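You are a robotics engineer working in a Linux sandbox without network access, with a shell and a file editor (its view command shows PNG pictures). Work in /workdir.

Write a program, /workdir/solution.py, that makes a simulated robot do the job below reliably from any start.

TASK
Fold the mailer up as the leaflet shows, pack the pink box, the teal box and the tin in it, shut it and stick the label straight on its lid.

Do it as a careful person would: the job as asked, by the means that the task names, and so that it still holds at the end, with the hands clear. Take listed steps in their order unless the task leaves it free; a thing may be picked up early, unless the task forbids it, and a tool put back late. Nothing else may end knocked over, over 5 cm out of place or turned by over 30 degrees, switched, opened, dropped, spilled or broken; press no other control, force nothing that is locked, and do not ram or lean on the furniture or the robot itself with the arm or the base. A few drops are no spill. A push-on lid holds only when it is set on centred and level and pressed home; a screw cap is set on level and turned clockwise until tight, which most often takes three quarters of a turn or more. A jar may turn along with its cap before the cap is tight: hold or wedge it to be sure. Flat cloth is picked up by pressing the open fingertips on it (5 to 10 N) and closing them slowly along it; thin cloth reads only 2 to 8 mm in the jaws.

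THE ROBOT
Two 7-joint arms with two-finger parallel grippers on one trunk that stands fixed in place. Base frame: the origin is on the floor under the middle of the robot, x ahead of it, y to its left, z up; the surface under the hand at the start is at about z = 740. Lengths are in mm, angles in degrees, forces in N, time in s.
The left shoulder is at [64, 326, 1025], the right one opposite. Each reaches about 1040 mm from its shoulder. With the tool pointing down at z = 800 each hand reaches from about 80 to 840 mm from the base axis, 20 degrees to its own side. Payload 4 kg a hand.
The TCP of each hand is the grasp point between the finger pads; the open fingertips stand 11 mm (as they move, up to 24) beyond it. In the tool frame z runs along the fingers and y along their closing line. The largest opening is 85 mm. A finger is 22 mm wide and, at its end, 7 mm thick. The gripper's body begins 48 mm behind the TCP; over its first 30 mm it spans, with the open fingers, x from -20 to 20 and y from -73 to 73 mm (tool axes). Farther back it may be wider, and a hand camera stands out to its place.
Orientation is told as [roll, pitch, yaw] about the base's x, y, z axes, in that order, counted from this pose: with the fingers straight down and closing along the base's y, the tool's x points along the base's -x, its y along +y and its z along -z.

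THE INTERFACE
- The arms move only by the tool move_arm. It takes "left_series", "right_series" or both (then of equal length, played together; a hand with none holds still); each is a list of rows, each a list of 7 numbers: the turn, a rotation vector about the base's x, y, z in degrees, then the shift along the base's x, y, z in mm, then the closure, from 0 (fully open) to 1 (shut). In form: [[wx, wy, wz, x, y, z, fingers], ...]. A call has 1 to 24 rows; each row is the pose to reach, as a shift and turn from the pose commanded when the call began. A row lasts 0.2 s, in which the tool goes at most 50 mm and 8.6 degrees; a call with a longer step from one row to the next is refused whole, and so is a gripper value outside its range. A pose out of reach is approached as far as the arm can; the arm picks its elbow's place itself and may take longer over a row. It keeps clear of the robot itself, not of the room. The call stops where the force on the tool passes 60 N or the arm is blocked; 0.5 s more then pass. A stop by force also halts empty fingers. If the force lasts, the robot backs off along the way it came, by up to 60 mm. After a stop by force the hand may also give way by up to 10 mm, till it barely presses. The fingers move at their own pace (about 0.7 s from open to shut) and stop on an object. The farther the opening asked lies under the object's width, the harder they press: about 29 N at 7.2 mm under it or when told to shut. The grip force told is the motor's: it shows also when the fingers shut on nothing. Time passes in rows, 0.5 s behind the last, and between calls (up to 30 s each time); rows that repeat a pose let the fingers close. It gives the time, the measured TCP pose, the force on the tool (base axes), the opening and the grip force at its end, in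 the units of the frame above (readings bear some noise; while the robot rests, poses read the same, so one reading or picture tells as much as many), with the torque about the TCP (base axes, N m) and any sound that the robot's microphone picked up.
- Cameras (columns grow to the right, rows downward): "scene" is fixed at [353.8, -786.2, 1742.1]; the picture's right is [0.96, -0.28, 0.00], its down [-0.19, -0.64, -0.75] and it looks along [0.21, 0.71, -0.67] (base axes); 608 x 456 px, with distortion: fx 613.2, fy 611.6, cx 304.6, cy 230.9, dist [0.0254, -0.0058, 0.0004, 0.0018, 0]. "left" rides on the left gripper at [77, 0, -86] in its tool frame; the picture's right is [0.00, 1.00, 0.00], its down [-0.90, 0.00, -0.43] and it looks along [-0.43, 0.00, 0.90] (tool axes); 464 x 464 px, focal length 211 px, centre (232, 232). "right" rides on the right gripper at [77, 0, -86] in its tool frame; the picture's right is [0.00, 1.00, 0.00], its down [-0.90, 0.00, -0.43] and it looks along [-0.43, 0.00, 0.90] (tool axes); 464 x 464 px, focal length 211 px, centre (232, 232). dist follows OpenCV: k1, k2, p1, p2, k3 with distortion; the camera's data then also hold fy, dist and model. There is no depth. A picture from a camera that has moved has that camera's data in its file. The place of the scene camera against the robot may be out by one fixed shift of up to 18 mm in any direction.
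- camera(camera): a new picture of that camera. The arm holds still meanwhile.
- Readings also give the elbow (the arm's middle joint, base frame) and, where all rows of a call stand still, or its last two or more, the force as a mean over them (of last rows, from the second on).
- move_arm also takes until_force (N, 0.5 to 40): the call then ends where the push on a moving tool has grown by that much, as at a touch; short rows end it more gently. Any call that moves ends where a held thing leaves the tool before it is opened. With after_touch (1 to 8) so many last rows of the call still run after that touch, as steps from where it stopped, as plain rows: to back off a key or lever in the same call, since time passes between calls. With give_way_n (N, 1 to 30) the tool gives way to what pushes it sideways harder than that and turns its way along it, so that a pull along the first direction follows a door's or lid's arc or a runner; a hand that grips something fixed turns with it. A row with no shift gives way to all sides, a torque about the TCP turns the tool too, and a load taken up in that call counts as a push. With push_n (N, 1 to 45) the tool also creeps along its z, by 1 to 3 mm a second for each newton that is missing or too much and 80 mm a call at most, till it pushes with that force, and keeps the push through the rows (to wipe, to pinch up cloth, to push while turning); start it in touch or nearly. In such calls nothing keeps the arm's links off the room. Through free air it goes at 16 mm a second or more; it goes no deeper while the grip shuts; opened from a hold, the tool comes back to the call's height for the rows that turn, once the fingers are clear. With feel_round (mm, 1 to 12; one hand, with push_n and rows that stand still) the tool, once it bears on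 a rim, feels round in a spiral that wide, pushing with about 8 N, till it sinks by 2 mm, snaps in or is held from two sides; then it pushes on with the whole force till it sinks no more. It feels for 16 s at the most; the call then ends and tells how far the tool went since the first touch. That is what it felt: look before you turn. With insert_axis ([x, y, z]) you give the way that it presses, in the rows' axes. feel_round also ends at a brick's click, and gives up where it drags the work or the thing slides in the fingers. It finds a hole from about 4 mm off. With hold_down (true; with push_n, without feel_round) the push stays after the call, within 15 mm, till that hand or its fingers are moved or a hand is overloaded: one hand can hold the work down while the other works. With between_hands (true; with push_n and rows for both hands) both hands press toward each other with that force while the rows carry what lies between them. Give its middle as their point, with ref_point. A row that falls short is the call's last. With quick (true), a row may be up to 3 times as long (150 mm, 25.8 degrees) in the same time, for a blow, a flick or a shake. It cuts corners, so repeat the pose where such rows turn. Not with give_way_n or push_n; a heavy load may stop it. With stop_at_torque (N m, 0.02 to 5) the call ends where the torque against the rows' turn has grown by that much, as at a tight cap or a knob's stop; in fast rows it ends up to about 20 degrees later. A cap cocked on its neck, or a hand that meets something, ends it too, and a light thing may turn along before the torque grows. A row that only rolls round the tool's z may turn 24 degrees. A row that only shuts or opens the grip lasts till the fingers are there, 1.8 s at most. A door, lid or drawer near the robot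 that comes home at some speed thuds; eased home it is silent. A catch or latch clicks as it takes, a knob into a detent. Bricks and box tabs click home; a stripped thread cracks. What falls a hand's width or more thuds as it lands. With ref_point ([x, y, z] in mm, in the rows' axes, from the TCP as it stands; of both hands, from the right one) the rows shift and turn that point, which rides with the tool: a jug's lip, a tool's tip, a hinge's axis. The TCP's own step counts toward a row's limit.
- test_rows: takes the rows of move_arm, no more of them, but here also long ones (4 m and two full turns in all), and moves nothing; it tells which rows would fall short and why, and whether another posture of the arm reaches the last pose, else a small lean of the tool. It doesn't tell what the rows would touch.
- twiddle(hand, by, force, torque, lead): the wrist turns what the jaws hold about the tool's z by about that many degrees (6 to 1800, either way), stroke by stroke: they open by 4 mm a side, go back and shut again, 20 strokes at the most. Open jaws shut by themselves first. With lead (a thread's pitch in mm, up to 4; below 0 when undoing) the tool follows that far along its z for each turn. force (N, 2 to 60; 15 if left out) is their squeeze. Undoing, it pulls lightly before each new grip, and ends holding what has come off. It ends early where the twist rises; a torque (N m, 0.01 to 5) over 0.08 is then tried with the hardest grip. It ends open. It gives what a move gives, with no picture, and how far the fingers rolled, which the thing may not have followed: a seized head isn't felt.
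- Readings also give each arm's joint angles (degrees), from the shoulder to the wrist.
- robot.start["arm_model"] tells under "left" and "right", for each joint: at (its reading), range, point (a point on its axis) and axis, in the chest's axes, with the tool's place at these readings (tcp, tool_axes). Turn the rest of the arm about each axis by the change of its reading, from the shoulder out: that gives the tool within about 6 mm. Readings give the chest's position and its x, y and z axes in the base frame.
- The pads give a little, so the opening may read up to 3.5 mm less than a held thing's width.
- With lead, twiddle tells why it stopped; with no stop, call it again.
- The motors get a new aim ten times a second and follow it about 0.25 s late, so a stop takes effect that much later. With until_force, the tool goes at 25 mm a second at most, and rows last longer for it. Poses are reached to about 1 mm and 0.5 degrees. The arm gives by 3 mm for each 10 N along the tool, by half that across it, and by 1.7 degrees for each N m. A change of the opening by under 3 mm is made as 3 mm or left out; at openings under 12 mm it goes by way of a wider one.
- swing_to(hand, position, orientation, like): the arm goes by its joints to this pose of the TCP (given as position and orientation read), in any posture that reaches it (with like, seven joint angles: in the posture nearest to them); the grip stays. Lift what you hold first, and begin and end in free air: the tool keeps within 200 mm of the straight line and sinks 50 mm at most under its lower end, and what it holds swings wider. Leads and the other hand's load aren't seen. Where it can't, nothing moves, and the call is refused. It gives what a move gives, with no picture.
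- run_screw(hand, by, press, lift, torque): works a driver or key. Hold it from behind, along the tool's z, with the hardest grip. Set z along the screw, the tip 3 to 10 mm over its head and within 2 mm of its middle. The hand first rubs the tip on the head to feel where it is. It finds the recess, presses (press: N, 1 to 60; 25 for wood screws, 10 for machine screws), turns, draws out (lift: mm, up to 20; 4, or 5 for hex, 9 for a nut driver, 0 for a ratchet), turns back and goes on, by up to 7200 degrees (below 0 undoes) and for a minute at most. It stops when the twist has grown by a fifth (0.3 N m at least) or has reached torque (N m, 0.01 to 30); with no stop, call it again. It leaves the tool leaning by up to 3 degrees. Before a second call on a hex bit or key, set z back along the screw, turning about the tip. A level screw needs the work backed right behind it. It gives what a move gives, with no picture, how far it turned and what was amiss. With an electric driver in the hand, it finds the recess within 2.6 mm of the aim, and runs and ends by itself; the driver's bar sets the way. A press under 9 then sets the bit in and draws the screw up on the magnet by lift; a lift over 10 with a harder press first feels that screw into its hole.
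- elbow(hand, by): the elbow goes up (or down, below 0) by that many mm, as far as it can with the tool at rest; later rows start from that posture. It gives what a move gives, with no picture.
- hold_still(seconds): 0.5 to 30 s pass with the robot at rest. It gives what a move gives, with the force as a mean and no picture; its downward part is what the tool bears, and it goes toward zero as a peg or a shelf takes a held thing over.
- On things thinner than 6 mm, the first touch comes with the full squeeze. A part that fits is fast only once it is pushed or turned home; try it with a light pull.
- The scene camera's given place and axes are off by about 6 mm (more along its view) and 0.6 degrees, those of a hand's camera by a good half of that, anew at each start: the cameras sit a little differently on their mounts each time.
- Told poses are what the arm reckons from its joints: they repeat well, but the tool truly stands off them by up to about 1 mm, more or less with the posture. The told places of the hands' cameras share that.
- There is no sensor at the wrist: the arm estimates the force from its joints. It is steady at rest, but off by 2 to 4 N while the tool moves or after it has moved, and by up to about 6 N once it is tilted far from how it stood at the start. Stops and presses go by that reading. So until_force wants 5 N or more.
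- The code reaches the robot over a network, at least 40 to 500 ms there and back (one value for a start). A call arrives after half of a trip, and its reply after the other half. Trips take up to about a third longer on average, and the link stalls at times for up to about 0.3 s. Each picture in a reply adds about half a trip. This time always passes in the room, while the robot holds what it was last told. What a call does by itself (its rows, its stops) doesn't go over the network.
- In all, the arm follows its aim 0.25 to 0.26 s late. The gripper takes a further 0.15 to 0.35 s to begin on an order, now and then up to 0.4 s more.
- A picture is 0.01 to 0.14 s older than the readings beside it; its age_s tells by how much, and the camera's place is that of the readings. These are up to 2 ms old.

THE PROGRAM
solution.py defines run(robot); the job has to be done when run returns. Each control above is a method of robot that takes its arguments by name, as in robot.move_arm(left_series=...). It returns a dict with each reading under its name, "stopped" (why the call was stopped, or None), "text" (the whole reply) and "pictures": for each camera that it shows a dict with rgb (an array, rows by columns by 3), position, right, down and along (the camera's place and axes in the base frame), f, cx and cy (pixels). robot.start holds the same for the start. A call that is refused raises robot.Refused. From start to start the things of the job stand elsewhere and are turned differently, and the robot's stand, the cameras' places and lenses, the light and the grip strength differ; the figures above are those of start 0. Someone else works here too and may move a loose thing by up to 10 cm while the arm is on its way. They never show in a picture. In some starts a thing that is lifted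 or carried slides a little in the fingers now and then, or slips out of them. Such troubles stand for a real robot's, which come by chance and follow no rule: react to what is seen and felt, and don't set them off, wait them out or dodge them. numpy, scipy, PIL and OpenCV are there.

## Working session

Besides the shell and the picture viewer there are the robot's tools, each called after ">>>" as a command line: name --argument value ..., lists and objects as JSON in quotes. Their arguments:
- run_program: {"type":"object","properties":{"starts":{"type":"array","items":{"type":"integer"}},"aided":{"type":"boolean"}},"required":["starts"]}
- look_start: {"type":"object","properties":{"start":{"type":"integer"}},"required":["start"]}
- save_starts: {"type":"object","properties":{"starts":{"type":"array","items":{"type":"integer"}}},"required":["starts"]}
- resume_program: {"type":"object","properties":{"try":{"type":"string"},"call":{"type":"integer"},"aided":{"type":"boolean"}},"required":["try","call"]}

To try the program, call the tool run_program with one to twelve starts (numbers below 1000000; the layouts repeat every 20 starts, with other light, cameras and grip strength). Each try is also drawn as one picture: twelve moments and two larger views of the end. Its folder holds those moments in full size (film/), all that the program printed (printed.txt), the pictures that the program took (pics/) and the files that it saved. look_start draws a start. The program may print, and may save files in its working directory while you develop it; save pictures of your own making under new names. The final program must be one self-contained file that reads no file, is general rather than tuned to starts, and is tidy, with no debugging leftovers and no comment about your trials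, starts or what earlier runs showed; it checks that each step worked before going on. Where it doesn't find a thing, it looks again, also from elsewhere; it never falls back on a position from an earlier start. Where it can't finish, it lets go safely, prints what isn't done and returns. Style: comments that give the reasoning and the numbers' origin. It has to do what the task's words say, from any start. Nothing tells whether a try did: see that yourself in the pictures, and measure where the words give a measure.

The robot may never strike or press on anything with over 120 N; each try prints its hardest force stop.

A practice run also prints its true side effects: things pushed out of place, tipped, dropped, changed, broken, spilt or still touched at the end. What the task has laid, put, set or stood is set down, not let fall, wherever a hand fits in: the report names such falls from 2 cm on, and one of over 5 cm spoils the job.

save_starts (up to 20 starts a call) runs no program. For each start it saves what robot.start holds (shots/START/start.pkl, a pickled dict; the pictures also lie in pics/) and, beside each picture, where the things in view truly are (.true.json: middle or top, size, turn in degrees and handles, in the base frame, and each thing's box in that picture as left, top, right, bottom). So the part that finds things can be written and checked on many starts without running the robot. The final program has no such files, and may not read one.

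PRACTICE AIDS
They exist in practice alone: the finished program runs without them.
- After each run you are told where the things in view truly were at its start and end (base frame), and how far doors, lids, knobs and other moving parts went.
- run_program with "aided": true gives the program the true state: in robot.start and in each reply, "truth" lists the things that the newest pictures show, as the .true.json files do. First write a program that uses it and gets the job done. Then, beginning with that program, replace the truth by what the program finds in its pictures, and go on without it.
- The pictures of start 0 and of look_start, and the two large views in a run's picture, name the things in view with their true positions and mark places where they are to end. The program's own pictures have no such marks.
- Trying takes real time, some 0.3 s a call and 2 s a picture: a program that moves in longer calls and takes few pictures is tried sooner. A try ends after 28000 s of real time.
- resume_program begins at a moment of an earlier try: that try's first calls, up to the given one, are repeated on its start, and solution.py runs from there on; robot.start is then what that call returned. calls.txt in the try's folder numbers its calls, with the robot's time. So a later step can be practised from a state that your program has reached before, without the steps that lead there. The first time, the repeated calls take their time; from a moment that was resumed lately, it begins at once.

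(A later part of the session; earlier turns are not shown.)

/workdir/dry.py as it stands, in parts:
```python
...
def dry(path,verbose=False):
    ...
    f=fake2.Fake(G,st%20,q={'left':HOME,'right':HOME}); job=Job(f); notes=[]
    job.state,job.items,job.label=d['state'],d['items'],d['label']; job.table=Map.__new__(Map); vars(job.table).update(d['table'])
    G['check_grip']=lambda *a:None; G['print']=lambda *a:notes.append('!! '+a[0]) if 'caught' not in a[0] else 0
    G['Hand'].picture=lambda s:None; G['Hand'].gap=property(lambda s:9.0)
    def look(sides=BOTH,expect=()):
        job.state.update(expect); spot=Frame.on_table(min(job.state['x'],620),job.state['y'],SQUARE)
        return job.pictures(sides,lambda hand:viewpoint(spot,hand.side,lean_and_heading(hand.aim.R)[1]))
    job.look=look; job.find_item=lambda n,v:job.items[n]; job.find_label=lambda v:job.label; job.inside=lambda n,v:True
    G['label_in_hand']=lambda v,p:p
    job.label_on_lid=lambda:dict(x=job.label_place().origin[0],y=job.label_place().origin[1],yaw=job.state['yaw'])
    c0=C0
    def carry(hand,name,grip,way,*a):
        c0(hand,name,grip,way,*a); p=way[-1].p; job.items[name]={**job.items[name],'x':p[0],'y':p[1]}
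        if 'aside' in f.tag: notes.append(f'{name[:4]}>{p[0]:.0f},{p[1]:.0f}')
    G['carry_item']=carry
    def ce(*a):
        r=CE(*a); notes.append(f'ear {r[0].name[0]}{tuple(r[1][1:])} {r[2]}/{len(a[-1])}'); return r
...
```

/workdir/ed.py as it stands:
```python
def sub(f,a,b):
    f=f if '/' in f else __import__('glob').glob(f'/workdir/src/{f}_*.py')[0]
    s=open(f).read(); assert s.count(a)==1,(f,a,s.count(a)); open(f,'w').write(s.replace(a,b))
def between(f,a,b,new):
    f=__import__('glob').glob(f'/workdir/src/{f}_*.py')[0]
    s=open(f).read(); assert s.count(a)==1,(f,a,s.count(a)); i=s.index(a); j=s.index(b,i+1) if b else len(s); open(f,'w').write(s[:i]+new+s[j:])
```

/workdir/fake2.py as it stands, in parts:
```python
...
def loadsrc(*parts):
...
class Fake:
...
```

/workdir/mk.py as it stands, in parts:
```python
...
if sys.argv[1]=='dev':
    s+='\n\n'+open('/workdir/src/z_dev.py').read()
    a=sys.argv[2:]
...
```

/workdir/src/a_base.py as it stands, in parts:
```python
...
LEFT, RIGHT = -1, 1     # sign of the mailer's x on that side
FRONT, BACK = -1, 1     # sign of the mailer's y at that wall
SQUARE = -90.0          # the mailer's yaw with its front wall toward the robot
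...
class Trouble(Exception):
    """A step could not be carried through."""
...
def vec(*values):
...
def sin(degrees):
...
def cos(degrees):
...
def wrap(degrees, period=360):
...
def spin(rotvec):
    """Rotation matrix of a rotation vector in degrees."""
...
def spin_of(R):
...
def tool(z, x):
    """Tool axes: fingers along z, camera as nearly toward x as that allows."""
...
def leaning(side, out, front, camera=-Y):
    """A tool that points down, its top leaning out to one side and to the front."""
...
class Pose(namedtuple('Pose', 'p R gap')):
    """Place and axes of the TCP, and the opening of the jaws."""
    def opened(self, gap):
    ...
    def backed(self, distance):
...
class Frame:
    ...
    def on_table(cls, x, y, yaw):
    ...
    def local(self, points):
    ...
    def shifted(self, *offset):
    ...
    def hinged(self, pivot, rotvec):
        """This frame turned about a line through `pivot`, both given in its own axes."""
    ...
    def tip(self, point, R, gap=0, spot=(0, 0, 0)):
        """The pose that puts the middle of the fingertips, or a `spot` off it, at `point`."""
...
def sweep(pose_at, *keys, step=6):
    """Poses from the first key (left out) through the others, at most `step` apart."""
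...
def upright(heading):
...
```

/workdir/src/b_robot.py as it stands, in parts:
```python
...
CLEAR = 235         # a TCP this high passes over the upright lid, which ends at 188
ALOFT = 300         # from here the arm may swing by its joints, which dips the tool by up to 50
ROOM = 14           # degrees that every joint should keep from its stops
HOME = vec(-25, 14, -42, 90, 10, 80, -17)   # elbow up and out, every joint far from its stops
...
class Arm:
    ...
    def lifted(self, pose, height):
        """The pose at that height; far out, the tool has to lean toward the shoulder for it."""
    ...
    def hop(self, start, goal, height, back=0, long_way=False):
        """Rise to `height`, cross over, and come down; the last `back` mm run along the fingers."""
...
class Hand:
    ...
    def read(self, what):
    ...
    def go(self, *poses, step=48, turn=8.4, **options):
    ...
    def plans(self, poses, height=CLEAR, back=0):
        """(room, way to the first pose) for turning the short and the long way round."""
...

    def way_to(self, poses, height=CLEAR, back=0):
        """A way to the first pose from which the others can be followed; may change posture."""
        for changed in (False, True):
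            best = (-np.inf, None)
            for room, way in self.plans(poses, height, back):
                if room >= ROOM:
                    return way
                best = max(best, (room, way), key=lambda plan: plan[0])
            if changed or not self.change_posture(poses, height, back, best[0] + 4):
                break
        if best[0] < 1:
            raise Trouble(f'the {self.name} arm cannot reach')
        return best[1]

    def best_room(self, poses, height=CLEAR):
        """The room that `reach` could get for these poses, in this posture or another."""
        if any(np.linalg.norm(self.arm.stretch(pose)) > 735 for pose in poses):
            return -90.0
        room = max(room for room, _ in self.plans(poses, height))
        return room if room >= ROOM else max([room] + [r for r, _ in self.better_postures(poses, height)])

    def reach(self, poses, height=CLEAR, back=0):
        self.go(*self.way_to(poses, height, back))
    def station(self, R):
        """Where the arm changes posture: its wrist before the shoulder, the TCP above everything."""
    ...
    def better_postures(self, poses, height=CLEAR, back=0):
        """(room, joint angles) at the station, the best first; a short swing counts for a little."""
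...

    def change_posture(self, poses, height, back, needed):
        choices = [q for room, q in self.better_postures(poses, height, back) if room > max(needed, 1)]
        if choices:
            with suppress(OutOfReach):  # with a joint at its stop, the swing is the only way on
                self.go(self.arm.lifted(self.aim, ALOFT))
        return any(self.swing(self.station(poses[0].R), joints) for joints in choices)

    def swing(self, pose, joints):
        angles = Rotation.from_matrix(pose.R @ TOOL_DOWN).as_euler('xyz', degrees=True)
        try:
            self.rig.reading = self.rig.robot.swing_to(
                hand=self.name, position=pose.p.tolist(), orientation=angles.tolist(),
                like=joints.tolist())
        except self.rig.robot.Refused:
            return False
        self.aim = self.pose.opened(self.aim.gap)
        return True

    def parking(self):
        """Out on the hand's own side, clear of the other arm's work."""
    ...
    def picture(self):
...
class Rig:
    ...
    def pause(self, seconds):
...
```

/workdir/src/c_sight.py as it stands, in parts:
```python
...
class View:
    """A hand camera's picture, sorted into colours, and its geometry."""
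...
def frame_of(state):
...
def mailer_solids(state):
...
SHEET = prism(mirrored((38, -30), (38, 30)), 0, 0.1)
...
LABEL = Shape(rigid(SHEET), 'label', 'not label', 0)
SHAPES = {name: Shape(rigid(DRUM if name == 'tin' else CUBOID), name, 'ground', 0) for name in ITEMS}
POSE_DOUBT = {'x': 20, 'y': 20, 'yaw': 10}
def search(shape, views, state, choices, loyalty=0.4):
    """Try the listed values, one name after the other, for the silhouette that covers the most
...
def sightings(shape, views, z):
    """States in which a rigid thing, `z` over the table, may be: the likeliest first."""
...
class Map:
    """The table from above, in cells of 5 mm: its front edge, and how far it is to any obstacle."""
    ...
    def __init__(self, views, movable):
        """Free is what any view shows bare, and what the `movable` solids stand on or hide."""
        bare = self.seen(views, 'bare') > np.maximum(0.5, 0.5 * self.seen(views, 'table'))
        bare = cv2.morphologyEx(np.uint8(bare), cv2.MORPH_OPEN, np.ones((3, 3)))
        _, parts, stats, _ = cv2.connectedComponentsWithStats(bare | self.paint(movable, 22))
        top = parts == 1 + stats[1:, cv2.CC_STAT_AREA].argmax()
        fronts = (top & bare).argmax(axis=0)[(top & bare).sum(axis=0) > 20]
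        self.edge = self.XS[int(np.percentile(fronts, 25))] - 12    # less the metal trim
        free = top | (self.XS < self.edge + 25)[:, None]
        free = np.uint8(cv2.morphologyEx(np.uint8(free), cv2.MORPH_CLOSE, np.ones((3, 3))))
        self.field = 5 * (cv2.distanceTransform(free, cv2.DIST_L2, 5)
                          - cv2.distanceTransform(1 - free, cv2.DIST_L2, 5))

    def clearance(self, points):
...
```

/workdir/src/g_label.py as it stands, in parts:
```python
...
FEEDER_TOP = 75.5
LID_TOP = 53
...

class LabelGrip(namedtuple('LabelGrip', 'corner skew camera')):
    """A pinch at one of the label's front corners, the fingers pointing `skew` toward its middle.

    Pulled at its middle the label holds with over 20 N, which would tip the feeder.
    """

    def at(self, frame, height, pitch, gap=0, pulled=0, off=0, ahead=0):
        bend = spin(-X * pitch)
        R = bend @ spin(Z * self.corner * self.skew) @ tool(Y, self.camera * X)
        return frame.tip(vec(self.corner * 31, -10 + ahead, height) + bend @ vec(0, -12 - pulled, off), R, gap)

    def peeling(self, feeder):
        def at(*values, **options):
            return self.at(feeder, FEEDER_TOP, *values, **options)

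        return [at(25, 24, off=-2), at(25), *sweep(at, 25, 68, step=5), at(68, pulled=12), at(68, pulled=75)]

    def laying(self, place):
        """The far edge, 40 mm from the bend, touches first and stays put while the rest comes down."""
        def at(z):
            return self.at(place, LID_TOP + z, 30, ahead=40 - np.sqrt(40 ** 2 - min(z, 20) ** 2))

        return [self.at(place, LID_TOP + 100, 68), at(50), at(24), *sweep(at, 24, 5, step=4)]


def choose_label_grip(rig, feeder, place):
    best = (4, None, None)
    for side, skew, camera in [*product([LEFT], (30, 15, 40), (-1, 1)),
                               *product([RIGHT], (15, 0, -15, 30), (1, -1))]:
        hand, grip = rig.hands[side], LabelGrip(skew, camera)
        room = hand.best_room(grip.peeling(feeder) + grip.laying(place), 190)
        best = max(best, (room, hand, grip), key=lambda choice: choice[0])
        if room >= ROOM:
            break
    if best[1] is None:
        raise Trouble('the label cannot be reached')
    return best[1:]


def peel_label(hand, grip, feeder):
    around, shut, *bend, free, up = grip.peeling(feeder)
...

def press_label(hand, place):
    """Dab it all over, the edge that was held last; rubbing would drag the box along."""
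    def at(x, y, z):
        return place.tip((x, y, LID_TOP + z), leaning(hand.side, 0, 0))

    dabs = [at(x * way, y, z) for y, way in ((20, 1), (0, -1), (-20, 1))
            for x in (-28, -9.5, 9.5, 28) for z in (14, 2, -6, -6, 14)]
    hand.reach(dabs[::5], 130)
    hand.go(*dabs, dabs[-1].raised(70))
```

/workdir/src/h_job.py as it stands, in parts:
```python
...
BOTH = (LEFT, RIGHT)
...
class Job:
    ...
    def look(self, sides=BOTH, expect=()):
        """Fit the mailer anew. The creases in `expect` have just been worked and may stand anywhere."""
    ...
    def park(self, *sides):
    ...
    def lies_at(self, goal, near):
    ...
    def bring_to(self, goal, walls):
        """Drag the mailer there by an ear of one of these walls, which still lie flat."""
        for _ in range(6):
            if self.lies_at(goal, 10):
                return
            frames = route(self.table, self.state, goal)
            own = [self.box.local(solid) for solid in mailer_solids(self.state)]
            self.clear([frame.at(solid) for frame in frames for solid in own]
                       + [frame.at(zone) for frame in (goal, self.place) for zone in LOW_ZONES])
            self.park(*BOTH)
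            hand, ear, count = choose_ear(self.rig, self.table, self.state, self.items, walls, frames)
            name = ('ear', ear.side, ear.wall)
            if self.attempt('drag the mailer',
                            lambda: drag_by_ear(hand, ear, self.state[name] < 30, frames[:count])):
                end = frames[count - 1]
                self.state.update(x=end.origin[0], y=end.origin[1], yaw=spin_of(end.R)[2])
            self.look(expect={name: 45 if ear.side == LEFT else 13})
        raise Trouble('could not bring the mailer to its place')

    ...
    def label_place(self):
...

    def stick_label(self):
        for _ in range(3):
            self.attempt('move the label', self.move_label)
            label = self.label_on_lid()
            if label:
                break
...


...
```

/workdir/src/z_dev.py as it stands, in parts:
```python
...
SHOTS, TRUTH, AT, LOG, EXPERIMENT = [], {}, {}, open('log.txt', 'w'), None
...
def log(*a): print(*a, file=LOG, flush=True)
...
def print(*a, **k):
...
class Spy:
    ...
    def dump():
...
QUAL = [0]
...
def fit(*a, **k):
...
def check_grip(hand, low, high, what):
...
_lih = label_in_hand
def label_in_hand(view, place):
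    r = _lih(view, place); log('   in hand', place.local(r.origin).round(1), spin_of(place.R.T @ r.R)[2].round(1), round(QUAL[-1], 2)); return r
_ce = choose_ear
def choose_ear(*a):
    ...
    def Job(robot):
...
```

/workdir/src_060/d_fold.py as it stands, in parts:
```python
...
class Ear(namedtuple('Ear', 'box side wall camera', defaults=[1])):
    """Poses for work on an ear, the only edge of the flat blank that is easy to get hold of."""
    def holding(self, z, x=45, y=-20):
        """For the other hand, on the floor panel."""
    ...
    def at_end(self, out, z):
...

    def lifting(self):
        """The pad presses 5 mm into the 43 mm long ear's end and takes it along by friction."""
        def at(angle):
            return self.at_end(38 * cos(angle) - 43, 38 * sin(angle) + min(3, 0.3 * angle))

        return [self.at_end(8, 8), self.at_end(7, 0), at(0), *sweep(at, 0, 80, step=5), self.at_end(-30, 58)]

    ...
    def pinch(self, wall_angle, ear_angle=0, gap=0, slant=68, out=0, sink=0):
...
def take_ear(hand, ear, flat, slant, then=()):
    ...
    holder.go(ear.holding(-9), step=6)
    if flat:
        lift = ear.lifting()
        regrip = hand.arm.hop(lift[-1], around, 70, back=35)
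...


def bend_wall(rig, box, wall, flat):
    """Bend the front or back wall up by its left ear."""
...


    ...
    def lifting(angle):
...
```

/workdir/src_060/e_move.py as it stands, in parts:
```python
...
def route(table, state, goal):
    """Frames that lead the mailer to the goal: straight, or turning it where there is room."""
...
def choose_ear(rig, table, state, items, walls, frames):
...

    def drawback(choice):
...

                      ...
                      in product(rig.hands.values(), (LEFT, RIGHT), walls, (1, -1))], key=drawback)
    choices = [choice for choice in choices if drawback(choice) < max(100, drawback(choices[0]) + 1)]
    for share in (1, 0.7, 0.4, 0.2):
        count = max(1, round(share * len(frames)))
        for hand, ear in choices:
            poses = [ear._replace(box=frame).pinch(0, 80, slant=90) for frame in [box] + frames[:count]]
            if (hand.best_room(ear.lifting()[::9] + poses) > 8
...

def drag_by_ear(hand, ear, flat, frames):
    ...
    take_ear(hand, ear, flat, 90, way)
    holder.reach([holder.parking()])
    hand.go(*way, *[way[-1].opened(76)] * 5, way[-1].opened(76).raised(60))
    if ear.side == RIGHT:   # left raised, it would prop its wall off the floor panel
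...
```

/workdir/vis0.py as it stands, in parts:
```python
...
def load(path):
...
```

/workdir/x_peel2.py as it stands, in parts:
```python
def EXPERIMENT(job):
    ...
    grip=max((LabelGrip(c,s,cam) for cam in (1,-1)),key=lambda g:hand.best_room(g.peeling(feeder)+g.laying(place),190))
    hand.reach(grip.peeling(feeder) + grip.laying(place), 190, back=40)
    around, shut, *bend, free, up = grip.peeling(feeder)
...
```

```bash
cd /workdir && python3 - <<'E'
from ed import *
between('g',"class LabelGrip(","def press_label",'''class LabelGrip(namedtuple('LabelGrip', 'corner skew camera')):
    """A pinch at a front corner, where the label peels easiest; the fingers point `skew` inward."""

    def at(self, frame, height, pitch, gap=0, pulled=0, off=0, ahead=0):
        """The free strip is bent up by `pitch`; the fingers' nearer corner keeps off the bend."""
        bend = spin(-X * pitch)
        R = bend @ spin(Z * self.corner * self.skew) @ tool(Y, self.camera * X)
        strip = vec(0, -8 - 6 * sin(self.skew) - pulled, off)
        return frame.tip(vec(self.corner * 30, -10 + ahead, height) + bend @ strip, R, gap)

    def peeling(self, feeder):
        def at(*values, **options):
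            return self.at(feeder, FEEDER_TOP, *values, **options)

        return [at(25, 24, off=-2), at(25), *sweep(at, 25, 68, step=5)]

    def showing(self, place):
        return [self.at(place, LID_TOP + 100, 68), self.at(place, LID_TOP + 30, 12)]

    def laying(self, place):
        """The far edge, 40 mm from the bend, touches first and stays put while the rest comes down."""
        def at(z):
            return self.at(place, LID_TOP + z, 30, ahead=40 - np.sqrt(40 ** 2 - min(z, 20) ** 2))

        return sweep(at, 34, 5, step=4)

    def all_poses(self, feeder, place):
        return self.peeling(feeder) + self.showing(place) + self.laying(place)


def choose_label_grip(rig, feeder, place):
    """The feeder stands on the right; which corner suits the arm depends on how it is turned."""
    best = (4, None, None)
    for side, skew, corner, camera in [*product([RIGHT], (15, 30, 0, 45), (RIGHT, LEFT), (1, -1)),
                                       *product([LEFT], (30, 15, 45), [LEFT], (-1, 1))]:
        hand, grip = rig.hands[side], LabelGrip(corner, skew, camera)
        room = hand.best_room(grip.all_poses(feeder, place), 190)
        best = max(best, (room, hand, grip), key=lambda choice: choice[0])
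        if room >= ROOM - 2:
            break
    if best[1] is None:
        raise Trouble('the label cannot be reached')
    return best[1:]


def peel_label(hand, grip, feeder):
    """The glue gives way to a steady 6 N within seconds, whereas 12 N would shift the feeder."""
    around, shut, *bend = grip.peeling(feeder)
    hand.go(around, step=8)
    hand.go(*[shut] * 5)
    hand.go(*bend)
    idle = hand.read('contact_force')[2]
    for pulled in np.arange(1.5, 14, 1.5):      # each step adds 2.5 N for as long as it holds
        hand.go(grip.at(feeder, FEEDER_TOP, 68, pulled=pulled))
        for _ in range(5):
            if idle - hand.read('contact_force')[2] > 4.5:
                hand.rig.pause(4)
    if hand.go(grip.at(feeder, FEEDER_TOP, 68, pulled=75), until_force=10):
        raise Trouble('the label does not come off')


def from_above(hand, place, height):
    """A picture with the camera, which sits 77 mm beside and 86 behind the TCP, right over the place."""
    R = place.R @ tool(-Z, -hand.side * X)
    hand.reach([Pose(place.at((0, 0, LID_TOP + height)) - R @ vec(77, 0, -86), R, 85)], 150)
    return hand.picture()


def label_in_hand(other, place):
    """Where to aim so that the label, as it sits in the fingers over the lid, lands on `place`."""
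    def offset(state):
        return Frame((state['x'], state['y'], 0), spin(Z * state['yaw']))

    def solids(state):
        tilted = place.shifted(0, 0, LID_TOP + state['z']).hinged(vec(0, -10, 0), -X * state['tilt'])
        return [tilted.at(offset(state).at(SHEET))]

    shape = LABEL._replace(solids=solids)
    for height in (190, 230):
        views = [from_above(other, place, height)]
        state = search(shape, views, {'x': 0, 'y': 0, 'yaw': 0, 'z': 28, 'tilt': 19},   # it droops by 7
                       [(name, range(-15, 16, 3)) for name in ('x', 'y', 'yaw') * 2])
        state, quality = fit(shape, views, state, {**POSE_DOUBT, 'z': 4, 'tilt': 4})
        if quality > 0.4:
            return Frame(place.at(offset(state).local(np.zeros(3))), place.R @ offset(state).R.T)
    raise Trouble('the label is not in the fingers')


def label_at(views, place):
    return next((state for state in sightings(LABEL, views, LID_TOP - 1)
                 if np.linalg.norm(frame_of(state).origin - place.origin) < 35), None)


def lay_label(hand, grip, place):
    """Lay it on the lid; the other hand holds it there while the finger under it pulls off the glue."""
    other = hand.rig.hands[-hand.side]

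    def pressing(z):
        return place.tip((-grip.corner * 12, 13, LID_TOP + z), leaning(other.side, 30, -5, other.side * X),
                         spot=11 * X)

    for _ in range(3):
        hand.go(*grip.showing(place))
        aim = label_in_hand(other, place)
        other.reach([pressing(70), pressing(-10)], 150)
        hand.go(*grip.laying(aim), step=5)
        other.go(pressing(8))
        other.go(*[pressing(-10)] * 6, step=4)
        loose = grip.at(aim, LID_TOP + 5, 30, 10, off=5)
        hand.go(*[loose] * 5, loose.backed(40), step=3)
        hand.go(loose.backed(70).opened(0))     # if the label has come along, it is held again
        other.go(pressing(70))
        if label_at([from_above(other, place, 190)], place):
            return
        other.reach([other.parking()])
    raise Trouble('the label does not stay on the lid')


''')
between('h',"        hand.reach(grip.peeling(feeder) + grip.laying(place), 190, back=40)","    def stick_label",'''        hand.reach(grip.all_poses(feeder, place), 190, back=40)
        peel_label(hand, grip, feeder)
        lay_label(hand, grip, place)

    def label_on_lid(self):
        return label_at(self.look(), self.label_place())

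''')
sub('z_dev.py' if 0 else '/workdir/src/z_dev.py',"""def label_in_hand(view, place):
    r = _lih(view, place); log('   in hand', place.local(r.origin).round(1), spin_of(place.R.T @ r.R)[2].round(1), round(QUAL[-1], 2)); return r""",
"""def label_in_hand(view, place):
    r = _lih(view, place); t = TRUTH.get('label')
    log('   in hand', place.local(r.origin).round(1), spin_of(place.R.T @ r.R)[2].round(1), round(QUAL[-1], 2), t and ('true', place.local(t['centre']).round(0), round(wrap(t['yaw'] - spin_of(place.R)[2])))); return r""")
E
python3 - <<'E'
import pickle,numpy as np
from fake2 import loadsrc
G=loadsrc('a_base','b_robot','c_sight','d_fold','e_move','f_items','g_label'); globals().update({k:v for k,v in G.items() if k[0]!='_'})
class H: mount=np.zeros(6)
f0=G['fit']
def f(*a):
    r=f0(*a); print({k:round(float(v),1) for k,v in r[0].items()},round(r[1],2),end=' '); return r
G['fit']=f
for r in (0,1,2,3,4,8,11,13):
    s=pickle.load(open(f'/workdir/runs/063_start{r}/shots.pkl','rb'))[-1]; place=Frame.on_table(570,20,-87)
    G['from_above']=lambda *a:View(s['pic'],H); t=s['truth']['label']
    try: label_in_hand(None,place)
    except Trouble as e: print(e)
    print('true',place.local(t['centre']).round(0),t['yaw']+87)
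E
```

```text
{'x': 2.7, 'y': 1.7, 'yaw': 0.2, 'z': 25.0, 'tilt': 17.3} 0.88 true [ 0.  1. 77.] -1.0
{'x': 4.6, 'y': 2.9, 'yaw': 0.6, 'z': 30.7, 'tilt': 16.9} 0.9 true [ 0.  0. 77.] 1.0
{'x': 1.7, 'y': 4.8, 'yaw': -0.0, 'z': 24.0, 'tilt': 17.5} 0.89 true [ 0.  2. 78.] 0.0
{'x': 4.8, 'y': 10.2, 'yaw': -6.1, 'z': 29.2, 'tilt': 17.5} 0.93 true [ 2.  8. 75.] -5.0
{'x': -1.1, 'y': 1.6, 'yaw': 0.1, 'z': 27.4, 'tilt': 16.7} 0.88 true [-0. -1. 77.] -1.0
{'x': 4.5, 'y': 0.4, 'yaw': 1.0, 'z': 28.2, 'tilt': 17.2} 0.89 true [ 0.  0. 78.] 1.0
{'x': -3.6, 'y': 3.9, 'yaw': 0.8, 'z': 27.2, 'tilt': 17.3} 0.89 true [ 0.  1. 78.] 1.0
{'x': 3.2, 'y': 2.1, 'yaw': 0.8, 'z': 32.5, 'tilt': 16.8} 0.9 true [-1.  1. 78.] 1.0
```

```bash
cd /workdir && python3 - <<'E'
s=open('dry.py').read()
s=s.replace("G['label_in_hand']=lambda v,p:p","G['label_in_hand']=lambda o,p:(G['from_above'](o,p,190),p)[1]; G['label_at']=lambda *a:True")
open('dry.py','w').write(s)
E
grep -v swing runs/060_start4/log.txt | cut -c1-150 | tail -22; grep -B3 -A8 "cannot reach" runs/060_start2/log.txt | cut -c1-150; python3 - <<'E'
import pickle,numpy as np,fake2
from dry import *
A=pickle.load(open('runs/060_start4/at.pkl','rb')); k=max(k for k in A if k!='table'); d=pickle.loads(A[k])
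f=fake2.Fake(G,4,q={'left':HOME,'right':HOME}); job=Job(f); job.state,job.items=d['state'],d['items']; job.table=Map.__new__(Map); vars(job.table).update(A['table'])
goal=Frame.on_table(*d['places'][0][:2],SQUARE); frames=route(job.table,job.state,goal); job.park(*BOTH)
print(len(frames),[(*f.origin[:2].round(),spin_of(f.R)[2].round()) for f in frames[::4]])
box=job.box
for hand,side,wall,camera in product(job.hands.values(),(LEFT,RIGHT),(BACK,FRONT),(1,-1)):
    ear=Ear(box,side,wall,camera); end,held=ear.at_end(0,0).p,ear.holding(0).p
    print(hand.name,side,wall,camera,end[:2].round(),'clear',job.table.clearance(end[None])[0].round(),'cross',round(60+hand.side*(end[1]-held[1])),
      [round(hand.best_room(ear.lifting()[::9]+[ear._replace(box=fr).pinch(0,80,slant=90) for fr in [box]+frames[:n]])) for n in (0,4,len(frames))],round(job.hands[-hand.side].best_room([ear.holding(0)])))
E
```

```text
  tin #19 565,289,179 err 0.1,0.8,2.8
  survey 565,-38,-178 err 0.2,-0.1,-0.1 243.0 [array([ 0.7, -1.6, -2.6,  0.2, -0.3,  0.1]), array([-4.2, -1.4,  2.5, -0.1,  0.2,  0.2])]
== lay_out () #19 t=58
move the pink box aside #22
  pink box #26 448,281,91 err -0.4,-1.1,0.7
   grip the pink box 41.3
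   grip the pink box 41.3
   stop #31 stopped in row 1 (left hand): the force on the tool changed by as much as was asked; the commanded pose now lies on the row's line, as far
  pink box #33 437,335,92 err -0.5,-1.4,0.7
move the teal box aside #34
  teal box #36 720,140,52 err -0.2,0.2,-0.1
   grip the teal box 41.3
   grip the teal box 41.3
  teal box #43 765,244,51 err -0.5,-0.0,0.7
move the tin aside #44
  tin #46 565,289,179 err 0.2,-0.0,21.2
   grip the tin 43.5
   grip the tin 43.5
  tin #53 629,334,179 err 0.4,-0.1,21.0
  goal [470.   0.]
!! Stopped: no ear of the blank can be reached. Not done: lay the blank out, raise the back wall, raise the front wall, close the sides, pack the thin
end 61 149.9
  goal [520.  30.]
  ear left (-1, 1, 1) 17 of 17
drag the mailer #44
!! While trying to drag the mailer: the right arm cannot reach
  look #53 t=144 q=0.91 622,16,-10 err -0.1,0.6,0.2  lbe=1(0)
  ear left (-1, 1, 1) 17 of 17
drag the mailer #54
   grip the ear 2.6
  look #68 t=189 q=0.80 520,31,-90 err -0.4,-0.2,-0.4  lbe=46(45)
== raise_back_wall () #68 t=189
bend the back wall up #68
   swing left #72
32 [(np.float64(580.0), np.float64(-33.0), np.float64(-178.0)), (np.float64(637.0), np.float64(-10.0), np.float64(-178.0)), (np.float64(625.0), np.float64(-12.0), np.float64(-159.0)), (np.float64(615.0), np.float64(-19.0), np.float64(-139.0)), (np.float64(607.0), np.float64(-28.0), np.float64(-119.0)), (np.float64(604.0), np.float64(-39.0), np.float64(-100.0)), (np.float64(573.0), np.float64(-35.0), np.float64(-90.0)), (np.float64(514.0), np.float64(-15.0), np.float64(-90.0))]
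left -1 1 1 [ 678. -103.] clear 195.0 cross 144 [-90, -90, -90] 26
left -1 1 -1 [ 678. -103.] clear 195.0 cross 144 [-90, -90, -90] 26
left -1 -1 1 [673.  34.] clear 256.0 cross 6 [9, -90, -90] 26
left -1 -1 -1 [673.  34.] clear 256.0 cross 6 [9, -90, -90] 26
left 1 1 1 [ 457. -111.] clear 48.0 cross 154 [29, 27, -90] 25
left 1 1 -1 [ 457. -111.] clear 48.0 cross 154 [26, 24, -90] 25
left 1 -1 1 [453.  27.] clear 48.0 cross 16 [14, 14, 15] 25
left 1 -1 -1 [453.  27.] clear 48.0 cross 16 [38, 38, 17] 25
right -1 1 1 [ 678. -103.] clear 195.0 cross -24 [22, -90, -90] 27
right -1 1 -1 [ 678. -103.] clear 195.0 cross -24 [21, -90, -90] 27
right -1 -1 1 [673.  34.] clear 256.0 cross 114 [-90, -90, -90] 27
right -1 -1 -1 [673.  34.] clear 256.0 cross 114 [-90, -90, -90] 27
right 1 1 1 [ 457. -111.] clear 48.0 cross -34 [26, 26, 26] 26
right 1 1 -1 [ 457. -111.] clear 48.0 cross -34 [33, 33, 30] 26
right 1 -1 1 [453.  27.] clear 48.0 cross 104 [37, 32, 28] 26
right 1 -1 -1 [453.  27.] clear 48.0 cross 104 [16, 16, 16] 26
```

```bash
cd /workdir && python3 - <<'E'
import pickle,numpy as np,cv2
A=pickle.load(open('runs/060_start4/at.pkl','rb')); F=A['table']['field']
im=np.uint8(np.clip(F*2+60,0,255))[::-1,::-1]; im=cv2.resize(im,None,fx=2.4,fy=2.4,interpolation=cv2.INTER_NEAREST); im=cv2.cvtColor(im,cv2.COLOR_GRAY2BGR)
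S=pickle.load(open('runs/060_start4/shots.pkl','rb'))
ps=[s['pic']['rgb'][...,::-1] for s in S[2:4]]
im=cv2.copyMakeBorder(im,0,464-im.shape[0],0,0,0)
cv2.imwrite('v/m1.png',np.hstack([im]+ps))
E
grep -h survey runs/060_*/log.txt | cut -c1-60
```

```text
  survey 606,66,-116 err -0.6,-0.7,0.2 453.0 [array([ 0.4,  
  survey 535,-51,49 err 0.4,0.1,-0.0 303.0 [array([ 1.9,  1.
  survey 585,36,-120 err -0.4,0.8,-0.3 403.0 [array([ 1.7, -
  survey 579,-150,-108 err -0.5,-0.6,-0.3 448.0 [array([-1.7
  survey 622,16,-10 err -0.5,-0.7,0.3 398.0 [array([ 2.3,  4
  survey 622,-18,-62 err -1.5,1.0,0.1 503.0 [array([ 1. ,  2
  survey 565,-38,-178 err 0.2,-0.1,-0.1 243.0 [array([ 0.7, 
  survey 597,107,-145 err 0.1,1.6,0.2 403.0 [array([ 1.7,  2
  survey 663,52,107 err 0.2,0.6,0.4 453.0 [array([-0. , -1.7
  survey 628,-142,118 err -0.7,-0.2,0.2 448.0 [array([-1. , 
```

View /workdir/v/m1.png

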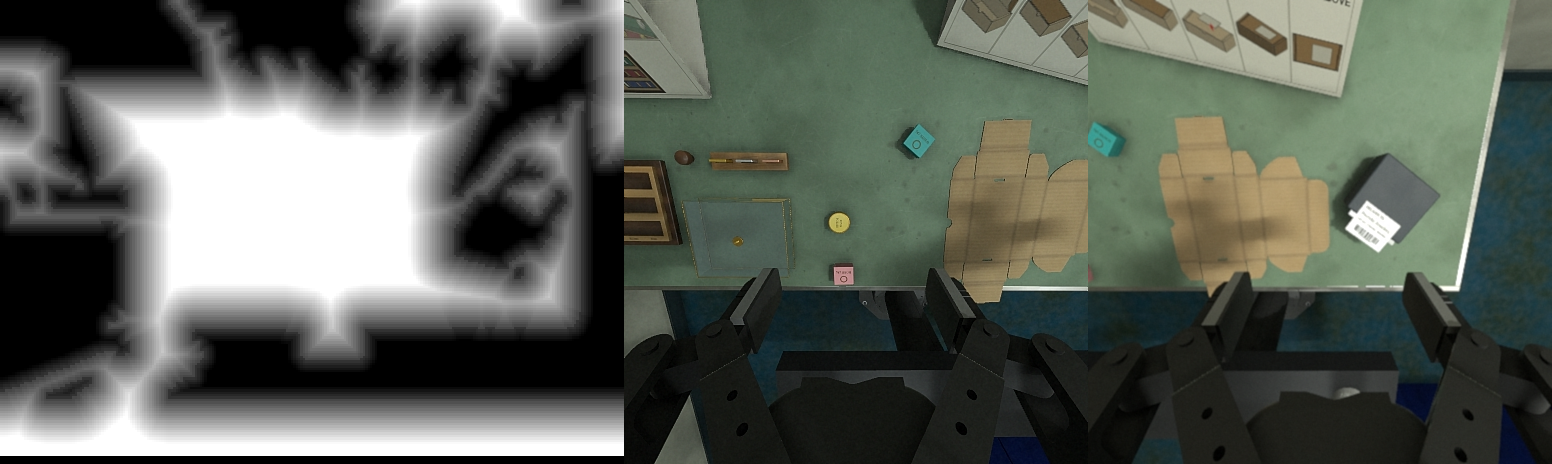

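```bash
cd /workdir && python3 - <<'E'
from ed import *
sub('c',"""        fronts = (top & bare).argmax(axis=0)[(top & bare).sum(axis=0) > 20]
        self.edge = self.XS[int(np.percentile(fronts, 25))] - 12    # less the metal trim
""","""        # The front edge is the line at which most columns begin, less 12 mm of metal trim.
        fronts = self.XS[(top & bare).argmax(axis=0)[((top & bare).sum(axis=0) > 20) & (np.abs(self.YS) < 400)]]
        self.edge = np.median(max((fronts[np.abs(fronts - x) < 12] for x in self.XS), key=len)) - 12
""")
sub('e',"""    choices = [choice for choice in choices if drawback(choice) < max(100, drawback(choices[0]) + 1)]
    for share in (1, 0.7, 0.4, 0.2):
        count = max(1, round(share * len(frames)))
        for hand, ear in choices:
""","""    for (low, high), share in product(((-np.inf, 100), (100, 250)), (1, 0.7, 0.4, 0.2)):
        count = max(1, round(share * len(frames)))
        for hand, ear in (choice for choice in choices if low <= drawback(choice) < high):
""")
sub('e',"""    holder.reach([holder.parking()])
    hand.go(*way,""","""    with suppress(OutOfReach):  # away from the other wrist first, if the arm can
        holder.go(ear.holding(15), ear.holding(90, 100))
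    holder.reach([holder.parking()])
    hand.go(*way,""")
sub('d','''    def lifting(self):
        """The pad presses 5 mm into the 43 mm long ear's end and takes it along by friction."""
        def at(angle):
            return self.at_end(38 * cos(angle) - 43, 38 * sin(angle) + min(3, 0.3 * angle))
''','''    def lifting(self, bite=5):
        """The pad presses into the 43 mm long ear's end and takes it along by friction."""
        def at(angle):
            return self.at_end((43 - bite) * cos(angle) - 43, (43 - bite) * sin(angle) + min(3, 0.3 * angle))
''')
between('d',"    if flat:\n        lift = ear.lifting()","def bend_wall",'''    for bite in (5, 7.5) if flat else (0,):     # the second try allows for a fit that is 2 mm out
        if flat:
            lift = ear.lifting(bite)
            regrip = hand.arm.hop(lift[-1], around, 70, back=35)
            hand.reach([*lift, *regrip, *then])
            hand.go(*lift[1:3], step=3)
            hand.go(*lift[3:], step=10)
            hand.go(*regrip)
        else:
            hand.reach([around, *then], back=35)
        hand.go(*[shut] * 5)
        if hand.gap > 1.6:
            break
    check_grip(hand, 1.6, 4.6, 'the ear')


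''')
between('b',"    def way_to(","    def best_room",'''    def way_to(self, poses, height=CLEAR, back=0):
        """A way to the first pose from which the others can be followed; may change posture."""
        def best_plan():
            best = (-np.inf, None)
            for plan in self.plans(poses, height, back):
                best = max(best, plan, key=lambda plan: plan[0])
                if best[0] >= ROOM:
                    break
            return best

        room, way = best_plan()
        if room < ROOM:
            choices = [q for rated, q in self.better_postures(poses, height, back) if rated > max(room + 4, 1)]
            if self.change_posture(poses[0].R, choices):
                room, way = best_plan()
        if room < 1 and self.change_posture(upright(0), [HOME]):
            room, way = best_plan()
        if room < 1:
            raise Trouble(f'the {self.name} arm cannot reach')
        return way

''')
between('b',"    def change_posture(","    def swing(",'''    def change_posture(self, R, choices):
        if choices:
            with suppress(OutOfReach):  # with a joint at its stop, the swing is the only way on
                self.go(self.arm.lifted(self.aim, ALOFT))
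        return any(self.swing(self.station(R), joints) for joints in choices)

''')
sub('h',"""        for _ in range(6):
            if self.lies_at(goal, 10):""","""        for _ in range(8):
            if self.lies_at(goal, 10):""")
E
grep -n "HOME" src/*.py | head; python3 - <<'E'
import pickle,glob,numpy as np
from fake2 import loadsrc
G=loadsrc('a_base','b_robot','c_sight'); globals().update({k:v for k,v in G.items() if k[0]!='_'})
class H:
    def __init__(s,m): s.mount=m
for f in sorted(glob.glob('runs/060_*/shots.pkl'))+['runs/054_start18/shots.pkl']:
    S=pickle.load(open(f,'rb')); A=pickle.load(open(f.replace('shots','at'),'rb')); k=min(k for k in A if k!='table'); d=pickle.loads(A[k]); hs=dict(zip(('left','right'),map(H,d['mounts'])))
    V=[View(s['pic'],hs[s['cam']]) for s in S if s['n']<=k]
    m=Map(V,mailer_solids(d['state'])+[SHAPES[n].solids(i)[0] for n,i in d['items'].items()]); print(f[9:16],A['table']['edge'],m.edge,end='; ')
    if 'start4/' in f: pickle.dump({**d,'table':vars(m)},open('fix/start4/at.pkl','wb'))
E
python3 dry.py 4 2 1 5 12
```

```text
src/b_robot.py:6:HOME = vec(-25, 14, -42, 90, 10, 80, -17)   # elbow up and out, every joint far from its stops
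src/b_robot.py:135:        if room < 1 and self.change_posture(upright(0), [HOME]):
src/h_job.py:38:            hand.swing(hand.station(upright(0)), HOME)
start0/ 453.0 453.0; start1/ 303.0 303.0; start12 403.0 403.0; start15 448.0 453.0; start2/ 398.0 403.0; start3/ 503.0 503.0; start4/ 243.0 403.0; start5/ 403.0 403.0; start6/ 453.0 453.0; start7/ 448.0 448.0; 4 (470, -10) (545, 0) t=698 n=247 sw=5 cpu=6 pink>700,325; teal>751,248; tin>780,364; ear r(-1, 1, 1) 18/18; ear l(-1, -1, 1) 5/5; label r(-1, 15, 1) | low {}
2 (520, 30) (565, 30) t=661 n=235 sw=4 cpu=7 pink>451,363; tin>545,364; ear l(-1, 1, 1) 17/17; ear l(-1, -1, 1) 3/3; label r(1, 0, 1) | low {'drag the mailer:r': -99}
1 (470, 50) (565, 40) t=701 n=247 sw=5 cpu=12 pink>526,388; teal>420,394; tin>750,294; ear r(-1, 1, 1) 34/34; ear l(-1, -1, 1) 7/7; label r(1, 45, 1) | low {'drag the mailer:r': -2, 'move the label:r': 2}
5 (520, 10) (565, 10) t=692 n=242 sw=8 cpu=8 pink>571,342; tin>465,345; ear l(-1, -1, 1) 11/11; ear l(-1, -1, 1) 3/3; label r(-1, 30, 1) | low {}
12 (520, 50) (565, 50) t=734 n=254 sw=14 cpu=8 pink>671,388; teal>761,297; ear l(-1, 1, 1) 7/7; ear l(-1, -1, 1) 3/3; label r(-1, 15, 1) | low {}Traceback (most recent call last):
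  File "<stdin>", line 7, in <module>
FileNotFoundError: [Errno 2] No such file or directory: 'runs/054_start18/at.pkl'
```

```bash
cd /workdir && python3 - <<'E'
from ed import *
sub('e',"""    with suppress(OutOfReach):  # away from the other wrist first, if the arm can
        holder.go(ear.holding(15), ear.holding(90, 100))
""","""    away = [ear.holding(15), ear.holding(90, 100)]  # from the other wrist, if the arm can
    if holder.arm.room(holder.read('joint angles'), holder.aim, away) > 5:
        holder.go(*away)
""")
sub('g',"""        return self.peeling(feeder) + self.showing(place) + self.laying(place)
""","""        return [*self.peeling(feeder), self.at(feeder, FEEDER_TOP, 68, pulled=75), *self.showing(place),
                *self.laying(place), self.laying(place)[-1].backed(70)]
""")
E
python3 dry.py 2 1 3 7 15 18 0 6 | cut -c1-260; python3 mk.py dev
```

```text
2 (520, 30) (565, 30) t=662 n=234 sw=4 cpu=5 pink>451,363; tin>545,364; ear l(-1, 1, 1) 17/17; ear l(-1, -1, 1) 3/3; label r(1, 0, 1) | low {}
1 (470, 50) (565, 40) t=693 n=245 sw=4 cpu=8 pink>526,388; teal>420,394; tin>750,294; ear r(-1, 1, 1) 34/34; ear l(-1, -1, 1) 7/7; label r(-1, 30, -1) | low {'drag the mailer:r': -2}
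3 (538, 70) (568, 70) t=683 n=244 sw=5 cpu=5 pink>637,402; teal>755,316; tin>770,405; ear l(-1, 1, 1) 6/6; ear l(-1, -1, 1) 2/2; label r(-1, 30, 1) | low {}
7 (523, 10) (565, 10) t=698 n=248 sw=4 cpu=4 pink>752,258; teal>637,348; tin>531,344; ear l(1, 1, 1) 31/31; ear l(-1, -1, 1) 3/3; label r(-1, 15, 1) | low {'drag the mailer:l': 4}
15 (523, -10) (565, -10) t=691 n=246 sw=6 cpu=5 pink>756,233; teal>776,326; tin>665,325; ear l(-1, -1, 1) 11/11; ear l(-1, -1, 1) 3/3; label r(-1, 15, 1) | low {}
18 (533, 30) (563, 30) t=652 n=228 sw=5 cpu=5 tin>675,364; ear l(-1, 1, 1) 7/7; ear l(-1, -1, 1) 2/2; label r(-1, 30, 1) | low {}
0 (518, 90) (545, 100) t=701 n=244 sw=9 cpu=5 pink>510,436; teal>771,347; ear l(-1, 1, 1) 6/6; ear l(-1, -1, 1) 2/2; label r(1, 15, 1) | low {}
6 (518, 30) (565, 30) t=719 n=250 sw=9 cpu=5 teal>780,276; tin>530,365; ear l(1, 1, 1) 33/33; ear l(-1, -1, 1) 4/4; label r(-1, 15, 1) | low {}
```

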